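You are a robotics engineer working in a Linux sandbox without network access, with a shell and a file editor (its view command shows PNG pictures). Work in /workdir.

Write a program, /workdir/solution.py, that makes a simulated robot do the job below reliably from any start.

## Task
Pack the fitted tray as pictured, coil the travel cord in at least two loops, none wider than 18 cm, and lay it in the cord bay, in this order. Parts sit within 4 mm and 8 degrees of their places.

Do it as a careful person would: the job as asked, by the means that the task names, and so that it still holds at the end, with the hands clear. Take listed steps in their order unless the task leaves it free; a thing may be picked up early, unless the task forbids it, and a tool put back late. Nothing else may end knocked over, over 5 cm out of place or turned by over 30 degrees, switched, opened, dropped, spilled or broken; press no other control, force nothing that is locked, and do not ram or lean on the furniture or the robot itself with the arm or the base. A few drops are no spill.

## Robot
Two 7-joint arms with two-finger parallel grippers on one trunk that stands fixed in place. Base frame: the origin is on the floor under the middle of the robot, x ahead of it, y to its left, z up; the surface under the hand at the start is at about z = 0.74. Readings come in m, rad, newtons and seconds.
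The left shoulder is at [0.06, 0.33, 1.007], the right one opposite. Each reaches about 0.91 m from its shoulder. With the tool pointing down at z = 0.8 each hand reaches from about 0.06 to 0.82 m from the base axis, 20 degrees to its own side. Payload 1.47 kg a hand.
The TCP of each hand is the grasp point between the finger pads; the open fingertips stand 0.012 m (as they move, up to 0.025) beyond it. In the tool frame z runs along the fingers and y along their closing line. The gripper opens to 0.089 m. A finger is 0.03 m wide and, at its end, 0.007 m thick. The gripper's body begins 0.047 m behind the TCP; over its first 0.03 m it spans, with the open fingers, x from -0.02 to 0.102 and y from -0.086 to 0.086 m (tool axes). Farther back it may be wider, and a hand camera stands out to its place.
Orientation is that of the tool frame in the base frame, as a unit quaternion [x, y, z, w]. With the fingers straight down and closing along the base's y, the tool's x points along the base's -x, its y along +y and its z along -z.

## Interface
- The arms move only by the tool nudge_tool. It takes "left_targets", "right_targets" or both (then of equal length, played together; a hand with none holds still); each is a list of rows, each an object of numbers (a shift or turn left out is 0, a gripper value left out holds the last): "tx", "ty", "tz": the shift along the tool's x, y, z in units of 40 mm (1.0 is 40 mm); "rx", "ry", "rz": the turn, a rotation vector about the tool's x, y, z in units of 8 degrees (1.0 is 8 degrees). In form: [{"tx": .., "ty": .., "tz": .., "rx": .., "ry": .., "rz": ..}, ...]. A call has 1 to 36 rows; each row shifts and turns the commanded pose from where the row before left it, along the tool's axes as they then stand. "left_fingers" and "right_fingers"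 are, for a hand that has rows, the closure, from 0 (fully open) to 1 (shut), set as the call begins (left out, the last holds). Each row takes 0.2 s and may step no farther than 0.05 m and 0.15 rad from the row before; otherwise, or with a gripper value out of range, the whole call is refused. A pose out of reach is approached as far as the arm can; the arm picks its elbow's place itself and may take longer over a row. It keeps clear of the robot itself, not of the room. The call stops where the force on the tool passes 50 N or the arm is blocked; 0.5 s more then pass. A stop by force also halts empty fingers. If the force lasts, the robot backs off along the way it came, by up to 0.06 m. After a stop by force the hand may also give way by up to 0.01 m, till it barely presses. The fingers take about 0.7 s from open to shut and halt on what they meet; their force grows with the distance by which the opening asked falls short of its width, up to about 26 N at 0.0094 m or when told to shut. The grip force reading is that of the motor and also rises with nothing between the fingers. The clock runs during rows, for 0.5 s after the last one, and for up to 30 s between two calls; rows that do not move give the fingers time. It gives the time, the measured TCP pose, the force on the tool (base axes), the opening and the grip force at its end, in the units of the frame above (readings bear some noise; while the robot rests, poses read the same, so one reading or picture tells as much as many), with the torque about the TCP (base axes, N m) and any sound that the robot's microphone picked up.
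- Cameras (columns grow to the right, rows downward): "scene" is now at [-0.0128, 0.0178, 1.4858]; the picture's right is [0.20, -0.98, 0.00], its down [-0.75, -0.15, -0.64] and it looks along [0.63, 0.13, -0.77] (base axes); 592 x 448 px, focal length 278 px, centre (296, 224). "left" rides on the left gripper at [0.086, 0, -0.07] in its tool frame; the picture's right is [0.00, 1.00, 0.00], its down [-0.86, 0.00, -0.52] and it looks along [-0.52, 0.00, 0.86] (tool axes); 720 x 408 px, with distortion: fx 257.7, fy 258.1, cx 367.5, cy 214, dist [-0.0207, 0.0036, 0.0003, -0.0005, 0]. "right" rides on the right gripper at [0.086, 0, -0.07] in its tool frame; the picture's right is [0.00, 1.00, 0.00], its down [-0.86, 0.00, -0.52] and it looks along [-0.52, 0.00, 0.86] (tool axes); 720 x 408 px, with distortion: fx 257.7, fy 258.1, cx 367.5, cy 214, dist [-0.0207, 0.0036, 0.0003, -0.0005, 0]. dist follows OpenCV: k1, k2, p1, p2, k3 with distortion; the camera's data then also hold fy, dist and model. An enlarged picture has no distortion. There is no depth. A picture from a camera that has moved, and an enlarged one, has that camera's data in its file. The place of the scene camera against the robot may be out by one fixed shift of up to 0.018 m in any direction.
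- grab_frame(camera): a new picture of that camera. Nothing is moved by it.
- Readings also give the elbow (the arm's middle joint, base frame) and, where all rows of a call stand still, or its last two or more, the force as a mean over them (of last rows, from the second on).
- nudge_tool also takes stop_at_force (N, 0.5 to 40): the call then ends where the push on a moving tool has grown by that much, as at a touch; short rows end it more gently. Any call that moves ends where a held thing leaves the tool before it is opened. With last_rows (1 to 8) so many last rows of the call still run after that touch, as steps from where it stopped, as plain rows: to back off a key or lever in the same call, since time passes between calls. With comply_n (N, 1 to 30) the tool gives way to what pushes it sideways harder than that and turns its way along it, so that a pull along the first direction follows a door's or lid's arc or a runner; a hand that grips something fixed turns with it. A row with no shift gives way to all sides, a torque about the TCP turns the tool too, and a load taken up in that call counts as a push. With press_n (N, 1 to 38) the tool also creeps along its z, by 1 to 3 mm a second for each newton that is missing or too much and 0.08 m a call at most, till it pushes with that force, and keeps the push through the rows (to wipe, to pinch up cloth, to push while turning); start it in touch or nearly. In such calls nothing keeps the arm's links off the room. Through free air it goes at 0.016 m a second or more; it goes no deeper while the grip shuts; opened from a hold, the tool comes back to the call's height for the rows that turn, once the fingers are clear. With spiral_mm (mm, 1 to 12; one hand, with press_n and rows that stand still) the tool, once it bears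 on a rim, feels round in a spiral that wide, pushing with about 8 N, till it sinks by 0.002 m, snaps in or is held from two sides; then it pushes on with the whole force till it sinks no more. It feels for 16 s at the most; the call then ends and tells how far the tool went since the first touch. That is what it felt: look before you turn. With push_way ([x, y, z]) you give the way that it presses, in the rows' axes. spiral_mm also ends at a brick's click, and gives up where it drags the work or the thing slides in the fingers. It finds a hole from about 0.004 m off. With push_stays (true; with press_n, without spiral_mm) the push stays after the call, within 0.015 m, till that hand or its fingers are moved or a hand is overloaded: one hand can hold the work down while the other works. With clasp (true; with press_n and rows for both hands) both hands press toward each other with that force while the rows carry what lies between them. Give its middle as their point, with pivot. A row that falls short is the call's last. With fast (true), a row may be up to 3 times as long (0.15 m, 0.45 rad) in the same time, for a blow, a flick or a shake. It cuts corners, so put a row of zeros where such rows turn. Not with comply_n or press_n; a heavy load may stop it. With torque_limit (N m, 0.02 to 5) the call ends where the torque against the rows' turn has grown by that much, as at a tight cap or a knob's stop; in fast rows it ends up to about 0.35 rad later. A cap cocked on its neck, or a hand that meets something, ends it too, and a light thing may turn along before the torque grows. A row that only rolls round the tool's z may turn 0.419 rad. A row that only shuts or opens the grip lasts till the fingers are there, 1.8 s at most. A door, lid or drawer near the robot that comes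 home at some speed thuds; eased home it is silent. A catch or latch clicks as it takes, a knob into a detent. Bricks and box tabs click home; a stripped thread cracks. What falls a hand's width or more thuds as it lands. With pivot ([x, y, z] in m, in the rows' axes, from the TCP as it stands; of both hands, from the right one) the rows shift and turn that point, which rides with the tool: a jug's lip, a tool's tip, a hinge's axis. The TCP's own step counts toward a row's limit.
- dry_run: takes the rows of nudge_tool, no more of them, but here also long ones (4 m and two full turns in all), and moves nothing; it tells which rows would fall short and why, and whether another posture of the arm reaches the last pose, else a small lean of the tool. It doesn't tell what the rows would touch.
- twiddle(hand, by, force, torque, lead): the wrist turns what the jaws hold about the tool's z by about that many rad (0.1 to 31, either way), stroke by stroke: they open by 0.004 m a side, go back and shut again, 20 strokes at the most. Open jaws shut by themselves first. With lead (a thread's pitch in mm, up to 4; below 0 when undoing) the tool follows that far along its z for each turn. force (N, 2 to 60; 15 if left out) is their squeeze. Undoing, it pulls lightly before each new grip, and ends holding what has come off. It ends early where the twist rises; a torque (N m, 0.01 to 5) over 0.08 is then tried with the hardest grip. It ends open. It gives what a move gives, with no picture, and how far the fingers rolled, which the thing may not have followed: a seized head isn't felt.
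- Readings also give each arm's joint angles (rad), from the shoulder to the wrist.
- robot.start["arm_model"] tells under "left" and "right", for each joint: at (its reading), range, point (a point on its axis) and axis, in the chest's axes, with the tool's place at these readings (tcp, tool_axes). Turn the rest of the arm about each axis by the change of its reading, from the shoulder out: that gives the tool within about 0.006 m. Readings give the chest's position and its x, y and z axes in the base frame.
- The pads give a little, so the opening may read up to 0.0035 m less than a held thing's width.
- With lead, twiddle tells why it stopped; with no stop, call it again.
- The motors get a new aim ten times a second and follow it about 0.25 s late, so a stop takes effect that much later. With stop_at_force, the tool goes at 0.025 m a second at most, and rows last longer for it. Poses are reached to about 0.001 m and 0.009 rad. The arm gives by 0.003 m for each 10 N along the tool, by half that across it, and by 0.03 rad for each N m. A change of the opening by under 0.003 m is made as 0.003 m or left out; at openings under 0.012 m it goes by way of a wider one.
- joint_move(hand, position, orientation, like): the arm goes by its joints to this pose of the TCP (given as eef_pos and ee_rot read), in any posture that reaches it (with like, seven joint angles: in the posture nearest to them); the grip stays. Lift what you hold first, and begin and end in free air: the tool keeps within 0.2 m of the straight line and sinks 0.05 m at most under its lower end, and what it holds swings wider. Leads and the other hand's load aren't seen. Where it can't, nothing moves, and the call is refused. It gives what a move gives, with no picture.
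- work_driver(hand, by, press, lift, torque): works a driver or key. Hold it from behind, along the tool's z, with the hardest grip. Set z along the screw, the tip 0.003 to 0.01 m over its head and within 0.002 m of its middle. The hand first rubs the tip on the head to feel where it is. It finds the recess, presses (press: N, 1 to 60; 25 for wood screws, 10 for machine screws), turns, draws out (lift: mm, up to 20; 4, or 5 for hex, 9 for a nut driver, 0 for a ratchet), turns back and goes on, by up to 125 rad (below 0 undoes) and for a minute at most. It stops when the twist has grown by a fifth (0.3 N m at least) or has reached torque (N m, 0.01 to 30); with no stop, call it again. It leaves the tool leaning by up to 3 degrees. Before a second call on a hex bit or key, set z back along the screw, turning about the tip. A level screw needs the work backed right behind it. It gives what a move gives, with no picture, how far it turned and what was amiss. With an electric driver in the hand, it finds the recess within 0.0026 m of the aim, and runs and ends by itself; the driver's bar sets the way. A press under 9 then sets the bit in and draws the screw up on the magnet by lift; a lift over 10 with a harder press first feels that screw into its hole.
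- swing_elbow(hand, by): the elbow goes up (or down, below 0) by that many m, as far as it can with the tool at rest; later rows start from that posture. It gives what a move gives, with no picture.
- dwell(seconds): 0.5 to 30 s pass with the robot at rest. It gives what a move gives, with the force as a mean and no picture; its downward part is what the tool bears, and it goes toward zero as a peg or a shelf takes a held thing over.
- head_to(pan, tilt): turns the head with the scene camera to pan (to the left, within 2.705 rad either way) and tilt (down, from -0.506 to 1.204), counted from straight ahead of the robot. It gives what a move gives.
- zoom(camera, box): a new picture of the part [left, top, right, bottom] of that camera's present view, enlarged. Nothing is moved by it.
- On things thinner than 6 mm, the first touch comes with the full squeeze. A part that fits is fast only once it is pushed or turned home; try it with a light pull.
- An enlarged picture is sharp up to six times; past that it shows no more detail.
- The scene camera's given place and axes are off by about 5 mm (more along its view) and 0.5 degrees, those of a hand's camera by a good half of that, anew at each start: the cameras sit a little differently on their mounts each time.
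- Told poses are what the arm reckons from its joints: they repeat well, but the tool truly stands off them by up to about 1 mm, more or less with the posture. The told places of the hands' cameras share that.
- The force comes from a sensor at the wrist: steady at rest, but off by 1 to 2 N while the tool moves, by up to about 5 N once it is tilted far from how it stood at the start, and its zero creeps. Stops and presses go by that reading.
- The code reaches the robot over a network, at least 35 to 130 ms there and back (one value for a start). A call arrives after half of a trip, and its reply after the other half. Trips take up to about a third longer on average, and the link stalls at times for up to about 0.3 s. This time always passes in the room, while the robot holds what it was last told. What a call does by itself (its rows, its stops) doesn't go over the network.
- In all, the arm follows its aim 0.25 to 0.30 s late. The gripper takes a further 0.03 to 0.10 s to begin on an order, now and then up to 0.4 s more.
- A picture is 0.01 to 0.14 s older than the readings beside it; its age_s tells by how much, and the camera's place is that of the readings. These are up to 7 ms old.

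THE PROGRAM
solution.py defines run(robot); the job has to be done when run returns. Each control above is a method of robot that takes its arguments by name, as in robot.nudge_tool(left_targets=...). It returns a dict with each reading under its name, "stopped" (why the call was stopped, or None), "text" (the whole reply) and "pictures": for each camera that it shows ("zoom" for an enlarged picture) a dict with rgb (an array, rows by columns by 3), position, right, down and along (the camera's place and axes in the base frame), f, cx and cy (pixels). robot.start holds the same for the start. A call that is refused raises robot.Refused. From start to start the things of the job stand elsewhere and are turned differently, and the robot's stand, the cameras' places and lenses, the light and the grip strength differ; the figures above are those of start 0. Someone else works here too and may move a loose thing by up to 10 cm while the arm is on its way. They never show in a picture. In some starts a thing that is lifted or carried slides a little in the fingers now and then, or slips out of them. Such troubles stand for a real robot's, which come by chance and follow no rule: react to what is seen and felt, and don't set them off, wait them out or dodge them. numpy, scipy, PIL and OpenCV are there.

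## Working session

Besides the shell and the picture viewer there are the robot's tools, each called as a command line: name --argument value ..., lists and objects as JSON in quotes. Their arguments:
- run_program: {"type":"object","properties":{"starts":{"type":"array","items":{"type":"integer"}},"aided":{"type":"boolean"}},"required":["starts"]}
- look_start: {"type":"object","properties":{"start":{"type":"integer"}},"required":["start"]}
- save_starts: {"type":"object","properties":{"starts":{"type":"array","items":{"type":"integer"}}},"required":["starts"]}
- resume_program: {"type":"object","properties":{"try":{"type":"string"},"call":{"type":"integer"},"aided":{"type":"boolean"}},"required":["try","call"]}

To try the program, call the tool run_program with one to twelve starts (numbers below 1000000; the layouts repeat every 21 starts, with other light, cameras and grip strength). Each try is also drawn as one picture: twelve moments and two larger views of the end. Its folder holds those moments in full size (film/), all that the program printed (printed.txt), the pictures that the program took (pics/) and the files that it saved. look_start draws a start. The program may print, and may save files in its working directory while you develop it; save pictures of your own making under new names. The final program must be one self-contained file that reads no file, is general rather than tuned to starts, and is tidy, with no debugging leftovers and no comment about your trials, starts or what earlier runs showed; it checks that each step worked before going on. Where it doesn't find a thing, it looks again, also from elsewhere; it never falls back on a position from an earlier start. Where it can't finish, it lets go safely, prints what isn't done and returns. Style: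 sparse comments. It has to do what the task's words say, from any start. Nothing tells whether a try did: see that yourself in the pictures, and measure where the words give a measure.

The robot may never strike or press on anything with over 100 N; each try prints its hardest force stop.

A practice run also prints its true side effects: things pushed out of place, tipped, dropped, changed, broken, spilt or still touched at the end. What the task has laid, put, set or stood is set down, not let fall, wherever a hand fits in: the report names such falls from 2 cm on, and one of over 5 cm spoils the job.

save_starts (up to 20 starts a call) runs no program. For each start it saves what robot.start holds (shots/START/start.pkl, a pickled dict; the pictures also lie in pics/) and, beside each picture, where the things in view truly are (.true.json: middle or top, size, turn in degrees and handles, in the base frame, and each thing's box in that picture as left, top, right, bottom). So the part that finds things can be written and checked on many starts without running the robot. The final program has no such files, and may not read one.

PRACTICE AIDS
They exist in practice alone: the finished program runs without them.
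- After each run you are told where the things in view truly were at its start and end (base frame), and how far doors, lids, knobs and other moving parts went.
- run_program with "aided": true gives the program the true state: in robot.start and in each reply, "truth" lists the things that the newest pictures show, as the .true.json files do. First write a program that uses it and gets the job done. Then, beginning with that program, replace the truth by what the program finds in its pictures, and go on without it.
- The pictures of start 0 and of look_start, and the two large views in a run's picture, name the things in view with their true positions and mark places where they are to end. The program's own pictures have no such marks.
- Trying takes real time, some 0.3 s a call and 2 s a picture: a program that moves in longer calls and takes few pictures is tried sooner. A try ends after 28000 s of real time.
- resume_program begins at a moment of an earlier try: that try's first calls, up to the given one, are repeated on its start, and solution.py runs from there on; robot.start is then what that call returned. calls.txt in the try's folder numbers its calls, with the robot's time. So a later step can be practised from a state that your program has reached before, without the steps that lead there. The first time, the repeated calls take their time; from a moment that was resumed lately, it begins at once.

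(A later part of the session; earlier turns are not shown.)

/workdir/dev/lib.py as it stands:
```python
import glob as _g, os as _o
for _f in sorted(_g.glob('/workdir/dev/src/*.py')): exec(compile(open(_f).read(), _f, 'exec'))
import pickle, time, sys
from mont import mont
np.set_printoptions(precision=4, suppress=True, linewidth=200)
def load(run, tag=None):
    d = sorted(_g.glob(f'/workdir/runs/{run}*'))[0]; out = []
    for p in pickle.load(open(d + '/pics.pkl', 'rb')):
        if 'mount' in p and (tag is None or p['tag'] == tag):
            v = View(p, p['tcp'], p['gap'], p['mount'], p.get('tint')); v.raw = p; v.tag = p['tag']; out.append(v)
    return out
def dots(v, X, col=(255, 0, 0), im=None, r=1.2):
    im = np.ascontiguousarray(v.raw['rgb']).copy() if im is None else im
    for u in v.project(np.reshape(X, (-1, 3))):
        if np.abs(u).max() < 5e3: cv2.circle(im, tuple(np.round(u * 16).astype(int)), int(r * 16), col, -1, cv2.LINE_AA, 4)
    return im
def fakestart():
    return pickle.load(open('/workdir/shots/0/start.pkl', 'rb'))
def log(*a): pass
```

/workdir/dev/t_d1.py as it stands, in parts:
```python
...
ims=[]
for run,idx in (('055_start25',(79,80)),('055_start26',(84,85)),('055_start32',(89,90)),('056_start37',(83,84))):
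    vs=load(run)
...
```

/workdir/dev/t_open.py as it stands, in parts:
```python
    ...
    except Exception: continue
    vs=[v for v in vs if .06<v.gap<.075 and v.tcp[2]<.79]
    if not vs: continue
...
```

View /tmp/a.png

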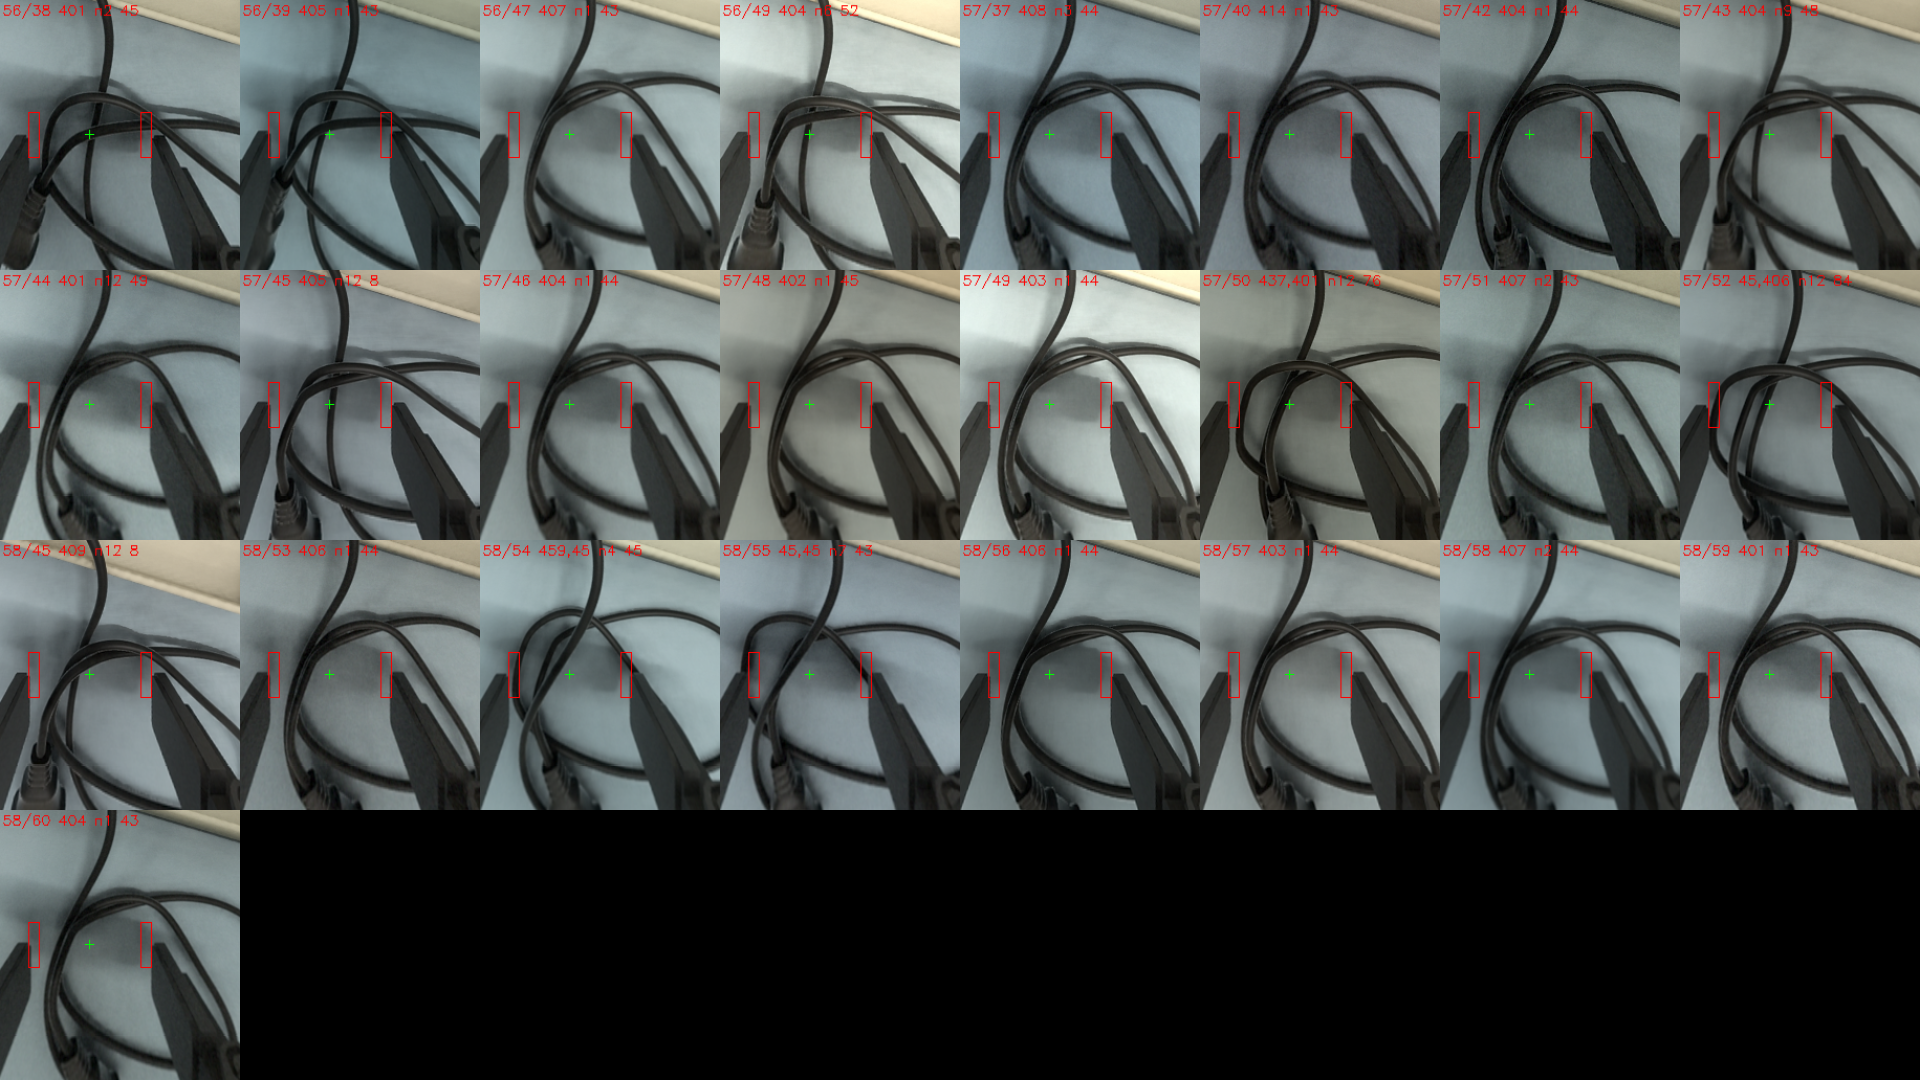

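```bash
cd /workdir; grep -n -A22 "def regrip" runs/055_start*/solution.py | grep -E "^runs/055_start$(ls runs | grep 055 | head -1 | sed 's/055_start//')/" | cut -d/ -f3- | cut -c13-200; sed -e 's/if .06<v.gap<.075/if .045<v.gap<.075/; s/s\*.034/s*v.gap\/2/; s/s\*.041/s*(v.gap\/2+.007)/' -i dev/t_open.py; python3 dev/t_open.py "051 055" 8 240
```

```text
17
```

View /tmp/a.png

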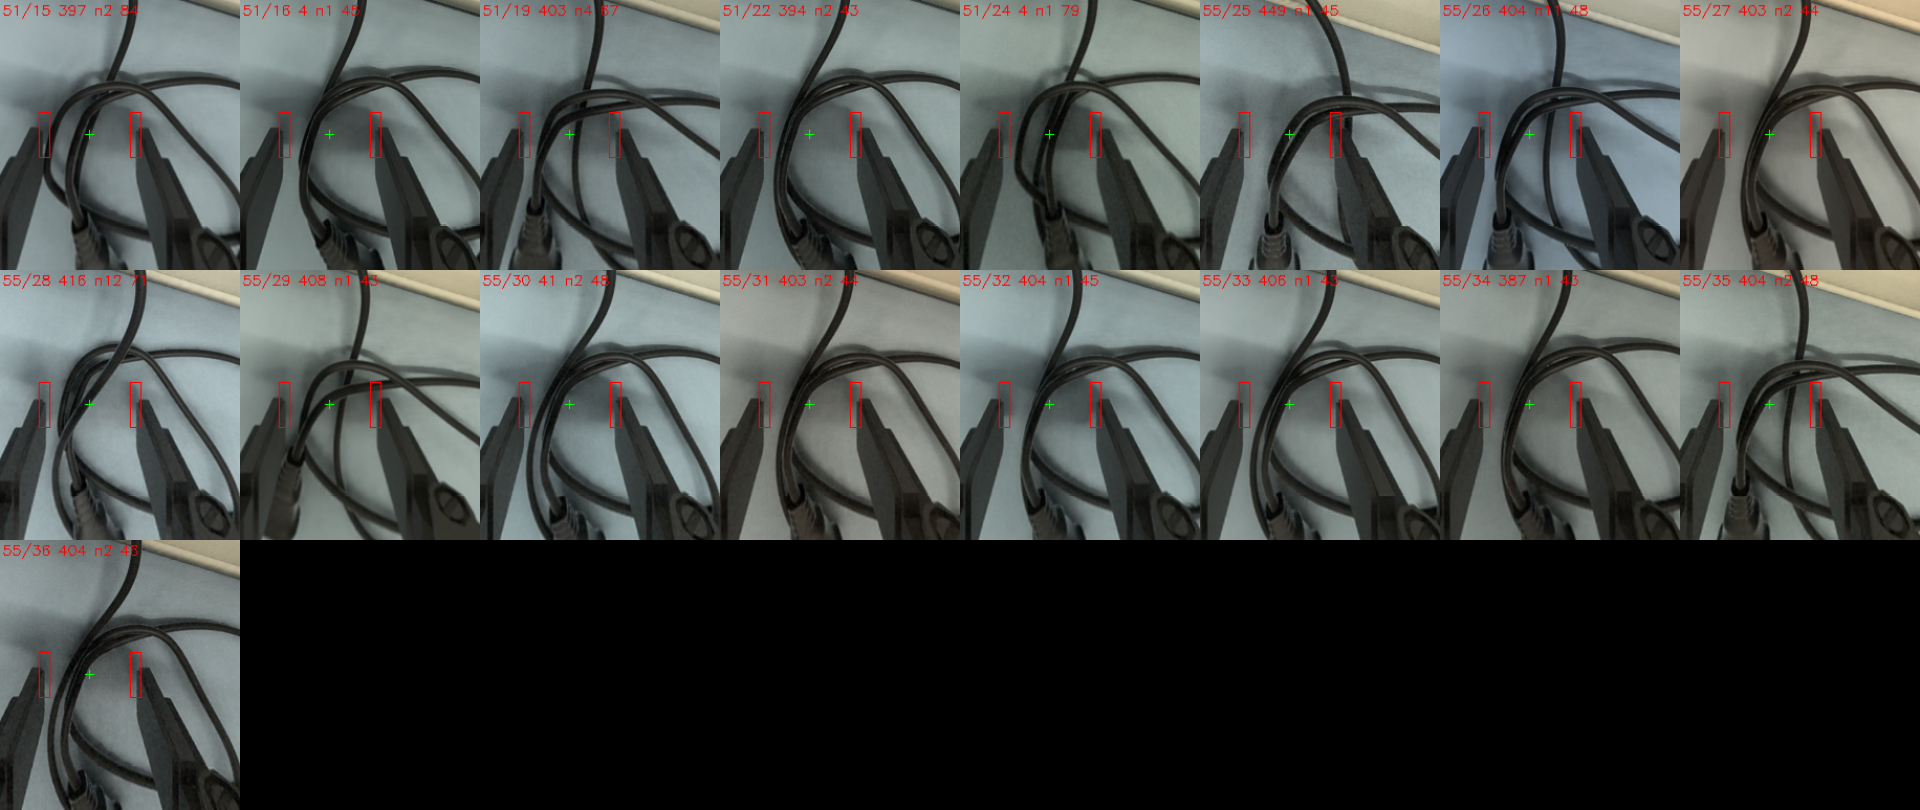

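```bash
cd /workdir && cat dev/src/58_pack.py && cat runs/058_start57/printed.txt | tail -12 && grep -n -i -E "nozzle|DROP|TROUBLE|FAILED" runs/058_start57/log.txt | cut -c1-220 | head -40
```

```text
# ---------------------------------------------------------------- packing

PLACES = {  # x, y, height and yaw in the tray's frame
    "diffuser": (0.010, 0.048, 0.005, 0), "nozzle": (0.090, 0.150, 0.005, 90), "adapter": (0.090, 0.085, 0.005, 90),
    "spray": (0.090, 0.028, 0.005, 0), "cap": (0.090, 0.028, 0.0543, 0), "brush": (0.085, -0.096, 0.005, -90),
    "dryer": (-0.1106, 0.139, 0.041, 0)}
BAY = vec(-0.039, -0.098, FLOOR)
BAY_HALF = vec(0.080, 0.084)
SPARE_SPOTS = box_points((-0.18, -0.09, 0, 0.08), (-0.27, -0.34, -0.41), [TABLE])
HOVER = 0.06
DRYER_DETOUR = vec((-0.125, 0.27, 0.81), (-0.245, 0.19, 0.81), (-0.245, -0.06, 0.81))  # draws its cord off the tray
OPENING = 0.013
FEELING = np.r_[[vec(0, 0, 0)], 0.003 * yawed(np.arange(6) * np.pi / 3)[:, :, 0]]
ANY = range(0, 360, 12)
HOLDS = {  # headings of the hand on the upright part, the width gripped, and how low the fingers go
    "diffuser": [(ANY, 0.051, 0.037)],
    "nozzle": [((90, 270), 0.056, 0.028)],
    "adapter": [((0, 180), 0.032, 0.027), ((90, 270), 0.038, 0.027)],
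    "spray": [(ANY, 0.028, 0.022)],
    "cap": [(ANY, 0.028, 0.004)],
}
ROUGH_HOLDS = {"nozzle": [(ANY, 0.056, 0.003)], "adapter": [(ANY, 0.048, 0.012)]}  # good enough to fetch it
# Parts that are held off their middle may sag: the point held, the greatest angle, and the hinge at their heavy end.
Sag = collections.namedtuple("Sag", "pad most heel axis")
SAGS = {"dryer": Sag(vec(0.054, 0, 0) + 0.058 * HANDLE_WAY, 0.95, vec(0.07, 0, 0), vec(1, 0, 0)),
        "brush": Sag(vec(-0.015, 0, 0.0155), 0.65, vec(0.073, 0, 0), vec(0, 1, 0))}
Plan = collections.namedtuple("Plan", "cost hand grip width goal twist route", defaults=[None])


def grip(pad, R, width, depth, cost):
    """The tool pose whose fingertips stand depth beyond the point pad, with the width gripped and its cost."""
    return frame(pad - R[:, 2] * (tip_depth(width) - depth), R), width, cost


def grips(name, rough=False):
    """Grips in the part's own frame."""
    def across(pad, yaws, rolls, width, depth):
        return [grip(pad, aim(yaw, pitch) @ turn([roll, 0, 0]), width, depth - 0.011 * abs(roll), 2 * abs(roll) + abs(pitch))
                for yaw in yaws for pitch in np.radians([-12, 0, 12]) for roll in np.radians(rolls)]

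    def upright(holds, extra):
        return [grip(UP * (low + 0.009 * np.cos(pitch) + 0.015 * abs(np.sin(pitch))) - short * yawed(yaw)[:, 0],
                     aim(yaw, pitch), width, 0.009, extra + 2 * pitch ** 2 + 200 * short)
                for yaws, width, low in holds for yaw in np.radians(yaws) for pitch in np.radians([-15, -8, *range(0, 61, 6)])
                for short in ((0, 0.005) if pitch > 0.7 else (0,))]

    if name == "dryer":
        return across(SAGS[name].pad, [heading(HANDLE_WAY)], range(-16, 17, 4), 0.0357, 0.011)
    if name == "brush":
        return across(SAGS[name].pad, (0, np.pi), range(-36, 37, 4), 0.016, 0.009)
    return upright(HOLDS[name], 0) + upright(ROUGH_HOLDS.get(name, []) if rough else [], 0.7)


def lying_grips(name, T, yaws, pitches):
    """Grips from above across the body of a fallen part, in its own frame."""
    points, ways = np.concatenate(SHAPES[name]), []
    middle = moved(T, 0.45 * points[:, 2].max() * UP)
    for yaw, pitch, ahead, high in itertools.product(yaws, np.radians(pitches), (0, 0.005, 0.01), (0, 0.004, 0.008)):
        R = aim(yaw, pitch)
        pad = middle + ahead * yawed(yaw)[:, 0] + high * UP
        G, width, cost = grip(pad, R, round(np.ptp(moved(T, points) @ R[:, 1]), 3), 0.009, 60 * (ahead + high))
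        ways.append((np.linalg.solve(T, G), width, cost))
    return ways


def sagged(name, held, count=1, most=None):
    """Poses in the tool's axes of a held part as it pivots between the pads, its heavy end down."""
    if name not in SAGS:
        return [held]
    pad, heel = moved(held, SAGS[name].pad), moved(held, SAGS[name].heel)
    angles = np.linspace(0, SAGS[name].most if most is None else most, count + 1) * np.sign(pad - heel)[0]
    return [hinged(pad, vec(0, angle, 0)) @ held for angle in angles]


def laying(name, plan, held):
    """Tool poses that set a part down: one, or if it sags, several that lay it on its heavy end and then flat."""
    if name not in SAGS:
        return [plan.goal @ np.linalg.inv(held)]
    sag, level = SAGS[name], np.linalg.inv(plan.grip)
    angle = rotvec(held[:3, :3] @ level[:3, :3].T)[1] * np.sign(moved(level, sag.pad) - moved(level, sag.heel))[0]
    poses = sagged(name, held, int(np.ceil(angle / 0.1)) if angle > 0.08 else 0, -angle)
    turns = [rotvec(poses[-1][:3, :3].T @ T[:3, :3]) @ sag.axis for T in poses]
    return [plan.goal @ hinged(sag.heel, angle * sag.axis) @ np.linalg.inv(T) for T, angle in zip(poses, turns)]


def spun(T, angles):
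    return [T @ frame(0, yawed(angle)) for angle in angles]


def effort(hand, relief, poses, gaps):
    """The cost of working at these tool poses (infinite if out of reach or too tight), and the turn of the wrist."""
    cost, wound = np.full(len(poses), np.inf), np.zeros(len(poses))
    for gap in np.unique(gaps):
        i = np.flatnonzero((gaps == gap) & (poses[:, 2, 2] < -0.3) & hand.chain.near_enough(poses[:, :3, 3], poses[:, :3, :3]))
        i = i[relief.hand(poses[i, :3, 3], poses[i, :3, :3], gap, 0.004) > 0.0012]
        if not len(i):
            continue
        p, R = poses[i, :3, 3], poses[i, :3, :3]
        tight = sum(relief.hand(p - 0.015 * R[:, :, 2], R, gap, r) < 0.002 for r in (0.008, 0.016, 0.028))
        q, miss = hand.chain.inverse(p + 0.002 * outward(hand, p), R)
        miss += hand.chain.inverse(p + HOVER * UP, R, q, 16)[1]
        stretch = np.minimum(hand.chain.inverse(p + 0.02 * outward(hand, p), R, q, 16)[1], 0.02)
        fine = (miss < 0.001) & (np.abs(q[:, 6]) < 2.75) & (relief.arm(hand.chain.forward(q)[2]) > 0)
        cost[i] = np.where(fine, 0.3 * tight + 80 * stretch + 0.02 * q[:, 6] ** 2 + 0.3 * q[:, 4] ** 2, np.inf)
        wound[i] = np.sign(hand.chain.axes[0, 2]) * (q[:, 0] + q[:, 2] - q[:, 6])
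    return cost, wound


class Packer(Surveyor):
    """Picks the parts up and sets them down."""

    cord_trails = True

    def plans(self, name, T, goals, ways):
        """Plans to take a part from T to one of the goals with one of the grips; the best first."""
        relief, (G, widths, costs) = self.room.relief(name), map(np.array, zip(*ways))
        found = []
        for hand in self.hands:
            take, before = effort(hand, relief, T @ G, widths + OPENING)
            best = np.argsort(take + costs)[:min(np.isfinite(take).sum(), 60)]
            for goal in goals if len(best) else ():
                leave, after = effort(hand, relief, goal @ G[best], widths[best] + 0.008)
                spin = after - before[best] + wrap(spin_of(goal[:3, :3] @ T[:3, :3].T) - after + before[best])
                total = take[best] + costs[best] + leave + 0.1 * spin ** 2
                found += [Plan(c, hand, G[i], widths[i], goal, s) for c, i, s in zip(total, best, spin) if np.isfinite(c)]
        return sorted(found, key=lambda plan: plan.cost)

    def route(self, name, plan, start, end):
        """Tool poses that carry the part as low as may be between two tool poses, or None."""
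        relief, hand, a, b = self.room.relief(name), plan.hand, start[:3, 3], end[:3, 3]
        load = np.concatenate([moved(T, np.concatenate(SHAPES[name])[::2]) for T in sagged(name, np.linalg.inv(plan.grip))])
        spin = plan.twist + wrap(spin_of(end[:3, :3] @ start[:3, :3].T) - plan.twist)
        tilt = rotvec(yawed(-spin) @ end[:3, :3] @ start[:3, :3].T)
        tumbling = np.linalg.norm(tilt) > 0.9
        lines = [[a, a + at * (b - a) + bow * unit(np.cross(UP, b - a)), b]
                 for bow in (0, 0.04, -0.04, 0.08, -0.08, 0.13, -0.13) for at in (0.3, 0.5, 0.7)]
        if name == "dryer" and self.cord_trails:
            lines = [[a, *from_tray(self.room.tray, DRYER_DETOUR), b]]
        ways = []
        for line in lines:
            p = resample(np.array(line), min(0.015, (np.linalg.norm(b - a) + 0.01) / (30 if tumbling else 4 + 4 * abs(spin))))
            u = np.linspace(0, 1, len(p))
            R = yawed(spin * u) @ turn(np.outer(u ** 2 if tumbling else np.minimum(3 * u, 1), tilt)) @ start[:3, :3]
            need = 0.012 - np.minimum(relief.above(p, R, load, 0.012), relief.hand(p, R, plan.width, 0.012))
            lift = maximum_filter1d(need.clip(0.015), 5)
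            ways.append((lift.mean() + lift.max() + 0.003 * len(p), p + np.outer(lift, UP), R))
        for _, p, R in sorted(ways, key=lambda way: way[0])[:8]:
            q, miss = hand.chain.inverse(p, R)
            if p[:, 2].max() < 1.0 and miss.max() < 0.001 and relief.arm(hand.chain.forward(q)[2]).min() > 0:
                return list(zip(p, R))
        return None

    def workable(self, name, T, plans):
        routed = (plan._replace(route=self.route(name, plan, T @ plan.grip, plan.goal @ plan.grip)) for plan in plans[:12])
        return next((plan for plan in routed if plan.route), None)

    def upright_plans(self, name, T):
        """Plans that bring a part to its place, or else to the cord bay for a better grip."""
        twists, place = np.arange(0, 2 * np.pi, PERIODS.get(name, np.pi / 12)), self.place(name)
        plan = self.workable(name, T, self.plans(name, T, spun(place, twists), grips(name)))
        options, staged = [plan] if plan else [], np.linalg.norm(to_tray(self.room.tray, T[:3, 3]) - BAY) < 0.02
        if name == "dryer" or plan and (plan.cost < 1.5 or staged):
            return options
        for yaw in np.arange(0, PERIODS.get(name, 0.1), np.pi / 6):
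            stop = frame(from_tray(self.room.tray, BAY), yawed(yaw))
            onward = self.plans(name, stop, spun(place, twists), grips(name))
            if onward:
                options += [way._replace(cost=way.cost + 0.5 * onward[0].cost)
                            for way in self.plans(name, T, spun(stop, twists), grips(name, True))]
        return options

    def fallen_plans(self, name, T):
        """Plans that turn a fallen part toward upright on the bare table, or else lay it there for a better grip."""
        spots = np.r_[[moved(T, MIDDLES[name])], from_tray(self.room.tray, SPARE_SPOTS)] * [1, 1, 0] + TABLE * UP
        spots = spots[self.room.relief(name).at(spots, 0.04) < TABLE + 0.001]
        spots = spots[np.argsort(np.linalg.norm(spots - T[:3, 3], axis=1))[:3]]
        yaws = [heading(T[:3, 2])] if T[2, 2] > -0.85 else heading(T[:3, 0]) + np.arange(4) * np.pi / 2
        options = []
        for yaw in yaws:
            R = turn(-min(np.arccos(0.999 * T[2, 2]), np.pi / 2) * yawed(yaw)[:, 1]) @ T[:3, :3]
            goals = [grounded(name, Q @ R, spot) for spot in spots for Q in yawed(np.arange(8) * np.pi / 4)]
            options += self.plans(name, T, goals, lying_grips(name, T, [yaw], range(-34, -17, 4)))
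        goals = [grounded(name, yawed(side - yaws[0]) @ T[:3, :3], spot) for spot in spots[1:] for side in (-np.pi / 2, np.pi / 2)]
        ways = lying_grips(name, T, [yaws[0], yaws[0] + np.pi], range(-24, 49, 12))
        return options + [way._replace(cost=way.cost + 3) for way in self.plans(name, T, goals, ways)]

    def plan(self, name, T):
        options = self.fallen_plans(name, T) if name in FALLS and fallen(T) else self.upright_plans(name, T)
        plan = self.workable(name, T, sorted(options, key=lambda way: way.cost))
        if not plan:
            raise Trouble(f"the {name} cannot be reached")
        return plan

    def seated(self, name):
        T, place = self.room.parts[name], self.place(name)
        off = moved(T, MIDDLES[name]) - moved(place, MIDDLES[name])
        twist = wrap(spin_of(T[:3, :3] @ place[:3, :3].T), PERIODS[name]) if name in PERIODS else 0
        log("seated?", name, off * 1000, round(np.degrees(twist), 1))  #D
        return np.linalg.norm(off) < 0.0045 and abs(twist) < np.radians(7) and T[2, 2] > np.cos(np.radians(7))

    def pick(self, name, plan):
        """Close the hand on the part; gives the part's pose in the tool's axes."""
        hand, parts = plan.hand, self.room.parts
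        tool, before = parts[name] @ plan.grip, parts[name]
        self.go(hand, tool[:3, 3] + HOVER * UP, tool[:3, :3])
        hand.fingers(plan.width + OPENING)
        view = hand.look(moved(before, MIDDLES[name]), 0.2)
        if not self.confirm(name, [view]) or np.abs(parts[name] - before)[:3, 3].max() > 0.006:
            raise Trouble(f"the {name} has been moved")
        tool = parts[name] @ plan.grip
        p, R = tool[:3, 3], tool[:3, :3]
        near = p - 0.015 * R[:, 2]
        hand.move(vec(*near[:2], hand.p[2]), R)
        if hand.follow([(near, R), (p, R)], stop_at_force=6):
            self.upset.add(name)
            hand.move(hand.p + HOVER * UP)
            raise Trouble(f"the fingers met something beside the {name}")
        hand.fingers(0)
        log("gripped", name, hand.side, round(hand.gap, 4), plan.width, (hand.p - p) * 1000, hand.read("gripper_force"))  #D
        if not 0.62 * plan.width < hand.gap < plan.width + 0.004:
            self.upset.add(name)
            self.release(hand, plan.width + OPENING)
            raise Trouble(f"the grip on the {name} is wrong")
        held = np.linalg.solve(frame(hand.p, hand.R), parts[name])
        held[1, 3] = np.linalg.inv(plan.grip)[1, 3]
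        return held

    def release(self, hand, gap):
        hand.fingers(gap)
        back = hand.p - 0.015 * hand.R[:, 2]
        hand.follow([(back, hand.R), (back + (HOVER - 0.015) * UP, hand.R)])

    def in_hand(self, name, hand, poses):
        """The held part's pose in the tool's axes, fitted to a new picture from each of these."""
        tool = frame(hand.p, hand.R)
        view = hand.look(moved(tool @ poses[0], MIDDLES[name]), 0.16)
        T, score = best_fit(name, [tool @ T for T in poses], [view], vec(0.004, 0.001, 0.004, 0, 0.1, 0), (5, 3, 2, 1.5, 1.5), about=tool)
        log("in hand", (np.linalg.solve(tool, T) - poses[0])[:3, 3] * 1000, np.degrees(rotvec(tool[:3, :3].T @ T[:3, :3] @ poses[0][:3, :3].T)[1]).round(1), round(score, 2))  #D
        return np.linalg.solve(tool, T)

    def carry(self, name, hand, poses, **options):
        """Move with a part in the hand, and notice if it is lost."""
        parts = self.room.parts
        held = np.linalg.solve(frame(hand.p, hand.R), parts[name])
        stop = hand.follow(poses, **options)
        parts[name] = frame(hand.p, hand.R) @ held
        if hand.gap < 0.004 or "left the tool" in (stop or ""):
            log("LOST", name, stop, hand.gap, parts[name][:3, 3])  #D
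            middle = moved(parts[name], MIDDLES[name])
            parts[name] = grounded(name, parts[name][:3, :3], vec(*middle[:2], FLOOR if self.room.on_tray(middle) else TABLE))
            self.upset.add(name)
            hand.move(hand.p + HOVER * UP)
            raise Trouble(f"the {name} slipped out of the fingers")
        return stop

    def convey(self, name, hand, route):
        """Carry a part along its route till it is held up or slides to a thinner place; gives the way come, if so."""
        gap, stage = hand.gap, 2 if name == "spray" else len(route)
        for i in range(0, len(route), stage):
            stop = self.carry(name, hand, route[i:i + stage])
            if stop or hand.gap < gap - 0.005:
                log("SLID", name, stop, hand.gap)  #D
                return route[:i + 1 + np.argmin([np.linalg.norm(p - hand.p) for p, _ in route[i:i + stage]])]
        return None

    def set_down(self, name, plan, held):
        """Lower the part by touch; where it bears on a rim, try a little to the side. Tells if it went down."""
        hand, tools = plan.hand, laying(name, plan, held)
        p, R, high = tools[0][:3, 3], tools[0][:3, :3], []
        for shift in FEELING[:1] if name in SAGS else [*FEELING, None]:
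            at = p + (FEELING[np.argmin(np.array(high) - 0.002 * (np.arange(len(high)) == 0))] if shift is None else shift)
            self.carry(name, hand, [(vec(*at[:2], max(hand.p[2] + 0.004 * bool(high), p[2] + 0.02)), R), (at + 0.02 * UP, R)], stop_at_force=6)
            self.carry(name, hand, [(at - 0.004 * UP, R)], step=0.002, stop_at_force=4)
            high.append(hand.p[2] - p[2])
            log("down", len(tools), (hand.p - p) * 1000, hand.read("wrist_force"))  #D
            if high[-1] < 0.0055:
                break
        if name in SAGS and high[-1] < 0.025 and (len(tools) > 1 or high[-1] > 0.002):
            self.carry(name, hand, [(T[:3, 3], T[:3, :3]) for T in tools], step=0.003, stop_at_force=12)
            high.append(hand.p[2] - tools[-1][2, 3])
            log("laid", (hand.p - tools[-1][:3, 3]) * 1000, hand.read("wrist_force"))  #D
        if high[-1] > 0.0105:
            return False
        if name == "cap" and plan.goal[2, 3] > RIM:
            for force in (16, 24):
                self.carry(name, hand, [(hand.p - 0.012 * UP, R)], step=0.001, stop_at_force=force)
                log("push", force, (hand.p - p) * 1000, hand.read("wrist_force"))  #D
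                if hand.p[2] - p[2] < high[-1] - 0.0011:
                    break
            hand.move(vec(*at[:2], hand.p[2] + 0.0005), R)
        return True

    def transfer(self, name, plan):
        """Take a part to the plan's goal, or else back to where it was."""
        hand, parts = plan.hand, self.room.parts
        held = self.pick(name, plan)
        start, before, first = (hand.p, hand.R), parts[name], self.in_hand(name, hand, [held])
        route = self.route(name, plan, frame(*start), plan.goal @ np.linalg.inv(held)) or plan.route
        route = route[:1] + route[1::2] + route[-1:]
        back = self.convey(name, hand, route)
        log("carried", "lift", round(max(p[2] for p, _ in route) - start[0][2], 3), round(hand.gap, 4), hand.read("wrist_force"))  #D
        if not back:
            second = self.in_hand(name, hand, sagged(name, first, 8))
            slide = second @ np.linalg.inv(first)
            if np.abs(second - first)[:3, 3].max() > 0.0035 or np.linalg.norm(rotvec(slide[:3, :3])) > 0.08:
                held = slide @ held
            if not self.set_down(name, plan, held) and self.room.on_tray(plan.goal[:3, 3]):
                back = route
        if back:
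            self.carry(name, hand, [(p + 0.02 * UP, R) for p, R in back[::-1]])
            self.carry(name, hand, [start], step=0.004, stop_at_force=9 if name in SAGS else 4)
        if back or fallen(before):
            self.upset.add(name)
        parts[name] = before if back else plan.goal
        self.cord_trails &= name != "dryer" or bool(back)
        self.release(hand, plan.width + 0.008)
        if back:
            self.refit_tray(self.tour(self.right, self.room.tray, RIGHT_TRAY))
            raise Trouble(f"the {name} had to be put back")

    def pack(self, name):
        for _ in range(12):
            try:
                T = self.locate(name)
                if self.seated(name):
                    return
                plan = self.plan(name, T)
                log("plan", name, plan.hand.side, round(plan.cost, 2), "tilt", round(np.degrees(np.arccos(-0.9999 * (T @ plan.grip)[2, 2]))), "spin", round(np.degrees(plan.twist)), plan.goal[:3, 3], NCALL[0])  #D
                self.transfer(name, plan)
            except Trouble as trouble:
                print(trouble)
                log("TROUBLE", trouble, NCALL[0])  #D
        raise Trouble(f"the {name} is not in its place")

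    def check_parts(self, names):
        """Look the packed parts over, and put right what has shifted."""
        views = self.tour(self.right, self.room.tray, RIGHT_TRAY) + self.tour(self.left, self.room.tray, LEFT_TRAY)
        self.refit_tray(views)
        for name in names:
            if not (self.confirm(name, views) and self.seated(name)):
                self.pack(name)


the nozzle cannot be reached
the nozzle cannot be reached
the nozzle cannot be reached
the nozzle cannot be reached
the nozzle cannot be reached
the nozzle cannot be reached
the nozzle cannot be reached
the nozzle cannot be reached
FAILED nozzle
the spray slipped out of the fingers
the hand with the cord was stopped in row 5 (right hand): the force on the tool passed its limit at 63 N (the readings are from after the stop); the commanded pose is now the measured one
enough
1:DROPS {np.str_('spray'): 0.20170144087940467, np.str_('nozzle'): 0.6792989182439843} #0
4:search nozzle [ 0.8751 -0.1561  0.74  ] [0. 0. 1.] [0.71 0.14] #12
11:confirm nozzle [-0.1504 -0.1377  0.    ] -0.3 0.83 0.86 #16
27:confirm nozzle [-0.049   0.0748  0.    ] 0.6 0.84 0.87 #25
32:seated? nozzle [ 159.1 -414.7   -5. ] -27.3 #25
33:plan nozzle right 2.17 tilt 42 spin -3 [0.5863 0.0107 0.745 ] 63 #25
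34:confirm nozzle [-0.091  0.173  0.   ] -0.1 0.85 0.97 #26
35:gripped nozzle right 0.0508 0.056 [-0.3796 -0.4246 -0.9695] 28.3 #26
37:DROP nozzle [ 0.0461 -0.1797  0.8114] 72 #27
38:SLID nozzle stopped in row 1 (.. the force on the tool passed its limit at 50 0.0191 #27
41:TROUBLE the nozzle had to be put back 87 #30
42:search nozzle [ 0.746  -0.2839  0.7698] [-0.11  0.9  -0.42] [ 0.09  0.06  0.06 -0.06  0.05  0.01  0.08] #33
43:search nozzle [ 0.624  -0.0321  0.7748] [-0.88 -0.23 -0.42] [0.43 0.25 0.11] #37
45:search nozzle [ 0.624  -0.0312  0.7748] [-0.87 -0.25 -0.42] [0.52 0.18 0.09 0.47 0.47 0.24 0.04] #41
46:examined nozzle [ 0.5978 -0.0386  0.7621] [-0.87 -0.25 -0.42] [[0.601, -0.038, 0.763], 116, 105.0] #41
47:seated? nozzle [-117.6 -299.6  -12.9] 15.6 #41
48:TROUBLE the nozzle cannot be reached 114 #41
50:confirm nozzle [-0.2272  0.0771  0.    ] -0.3 0.78 0.92 #43
51:seated? nozzle [-117.7 -299.5  -12.9] 15.2 #43
52:TROUBLE the nozzle cannot be reached 120 #43
54:confirm nozzle [-0.2887 -0.2379  0.    ] -0.1 0.78 0.97 #45
55:seated? nozzle [-117.9 -299.6  -12.9] 15.2 #45
56:TROUBLE the nozzle cannot be reached 128 #45
58:confirm nozzle [0.2256 0.1847 0.    ] 0.1 0.78 0.96 #47
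59:seated? nozzle [-117.9 -299.6  -12.9] 15.2 #47
60:TROUBLE the nozzle cannot be reached 136 #47
62:confirm nozzle [-0.087  -0.1681  0.    ] -0.2 0.78 0.95 #49
63:seated? nozzle [-117.9 -299.4  -12.9] 15.0 #49
64:TROUBLE the nozzle cannot be reached 144 #49
66:confirm nozzle [0.0085 0.2102 0.    ] 0.1 0.78 0.94 #51
67:seated? nozzle [-117.9 -299.6  -12.9] 15.1 #51
68:TROUBLE the nozzle cannot be reached 152 #51
70:confirm nozzle [-0.0472  0.0031  0.    ] 0.0 0.78 0.95 #53
71:seated? nozzle [-117.8 -299.5  -12.9] 15.2 #53
72:TROUBLE the nozzle cannot be reached 160 #53
74:confirm nozzle [ 0.0779 -0.1558  0.    ] 0.1 0.78 0.96 #55
75:seated? nozzle [-117.9 -299.5  -12.9] 15.3 #55
76:TROUBLE the nozzle cannot be reached 168 #55
78:confirm nozzle [0.1042 0.1306 0.    ] -0.2 0.78 0.94 #57
79:seated? nozzle [-117.8 -299.4  -12.9] 15.1 #57
```

```bash
cd /workdir && for d in runs/04[48]_* runs/05[1567]_*; do x=$(grep -E '^(LOST|SLID|TROUBLE|FAILED|PACKED)' $d/log.txt | awk '/PACKED/{print "PACKED"; exit} {print}' | cut -c1-70 | uniq -c -w 30| tr -s ' ' | head -5 | tr '\n' '|'); [ "$x" != " 1 PACKED|" ] && echo "${d#runs/} $x"; done; cat dev/e_drop.py
```

```text
044_start2 
048_start10  1 LOST adapter stopped in row 7 (..the held thing left the tool; the com| 1 PACKED|
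048_start11  1 LOST brush stopped in row 9 (.. the held thing left the tool; the comm| 1 PACKED|
048_start9  1 LOST cap stopped in row 7 (.. the held thing left the tool; the comman|
051_start14  1 LOST spray None 0.0121 [0.7161 0.137 0.7775] #45|
056_start37  1 SLID dryer stopped in row 28 .. the force on the tool passed its limit|
056_start40 
056_start42 
056_start43  2 SLID dryer stopped in row 28 .. the force on the tool passed its limit| 2 SLID dryer stopped in row 29 .. the force on the tool passed its limit|
056_start45  1 SLID dryer stopped in row 30 .. the force on the tool passed its limit| 2 SLID dryer stopped in row 27 .. the force on the tool passed its limit|
056_start46  1 SLID dryer stopped in row 29 .. the force on the tool passed its limit|
056_start48 
_run=run
class Enough(Exception): pass
def run(robot):
    import traceback
    global Coiler
    shim(robot); b=Coiler(robot); spy(b); C=Coiler; Coiler=lambda r: b; co=b.coil
    rng=np.random.default_rng(int(np.asarray(robot.start['pictures']['scene']['rgb']).sum()))
    drops={n:rng.uniform(.05,.95) for n in rng.choice(ORDER,2,False,p=vec(1.2,2,2,2.5,2.5,.8,.6)/11.6)}
    log('DROPS',drops); cv=b.convey
    def convey(name,hand,route):
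        if name in drops:
            k=max(1,int(drops.pop(name)*len(route))); cv(name,hand,route[:k]); log('DROP',name,to_tray(b.room.tray,hand.p),NCALL[0])
            hand.fingers(min(hand.gap+.02,FULL_GAP)); b.carry(name,hand,route[k:k+1]); hand.move(hand.p+.03*UP); hand.fingers(0); t=truth(b,name)
            return cv(name,hand,route[k:k+1])
        return cv(name,hand,route)
    b.convey=convey; pk=b.pack; lo=b.locate; began=[0]
    def locate(name):
        if NCALL[0]-began[0]>230: raise Enough
        return lo(name)
    b.locate=locate
    def pack(name):
        began[0]=NCALL[0]
        try: pk(name)
        except (Trouble,Enough) as t:
            print('FAILED',name); log('FAILED',name,NCALL[0])
            if name=='dryer': raise
    b.pack=pack
    def stop(): raise Enough
    b.drop_cord=stop
    def coil(): keep(b); log('PACKED at call', NCALL[0]); co()
    b.coil=coil
    try: _run(robot)
    except Enough: print('enough')
    except Exception: print(traceback.format_exc()[-600:])
    finally: Coiler=C; dump(); keep(b)
```

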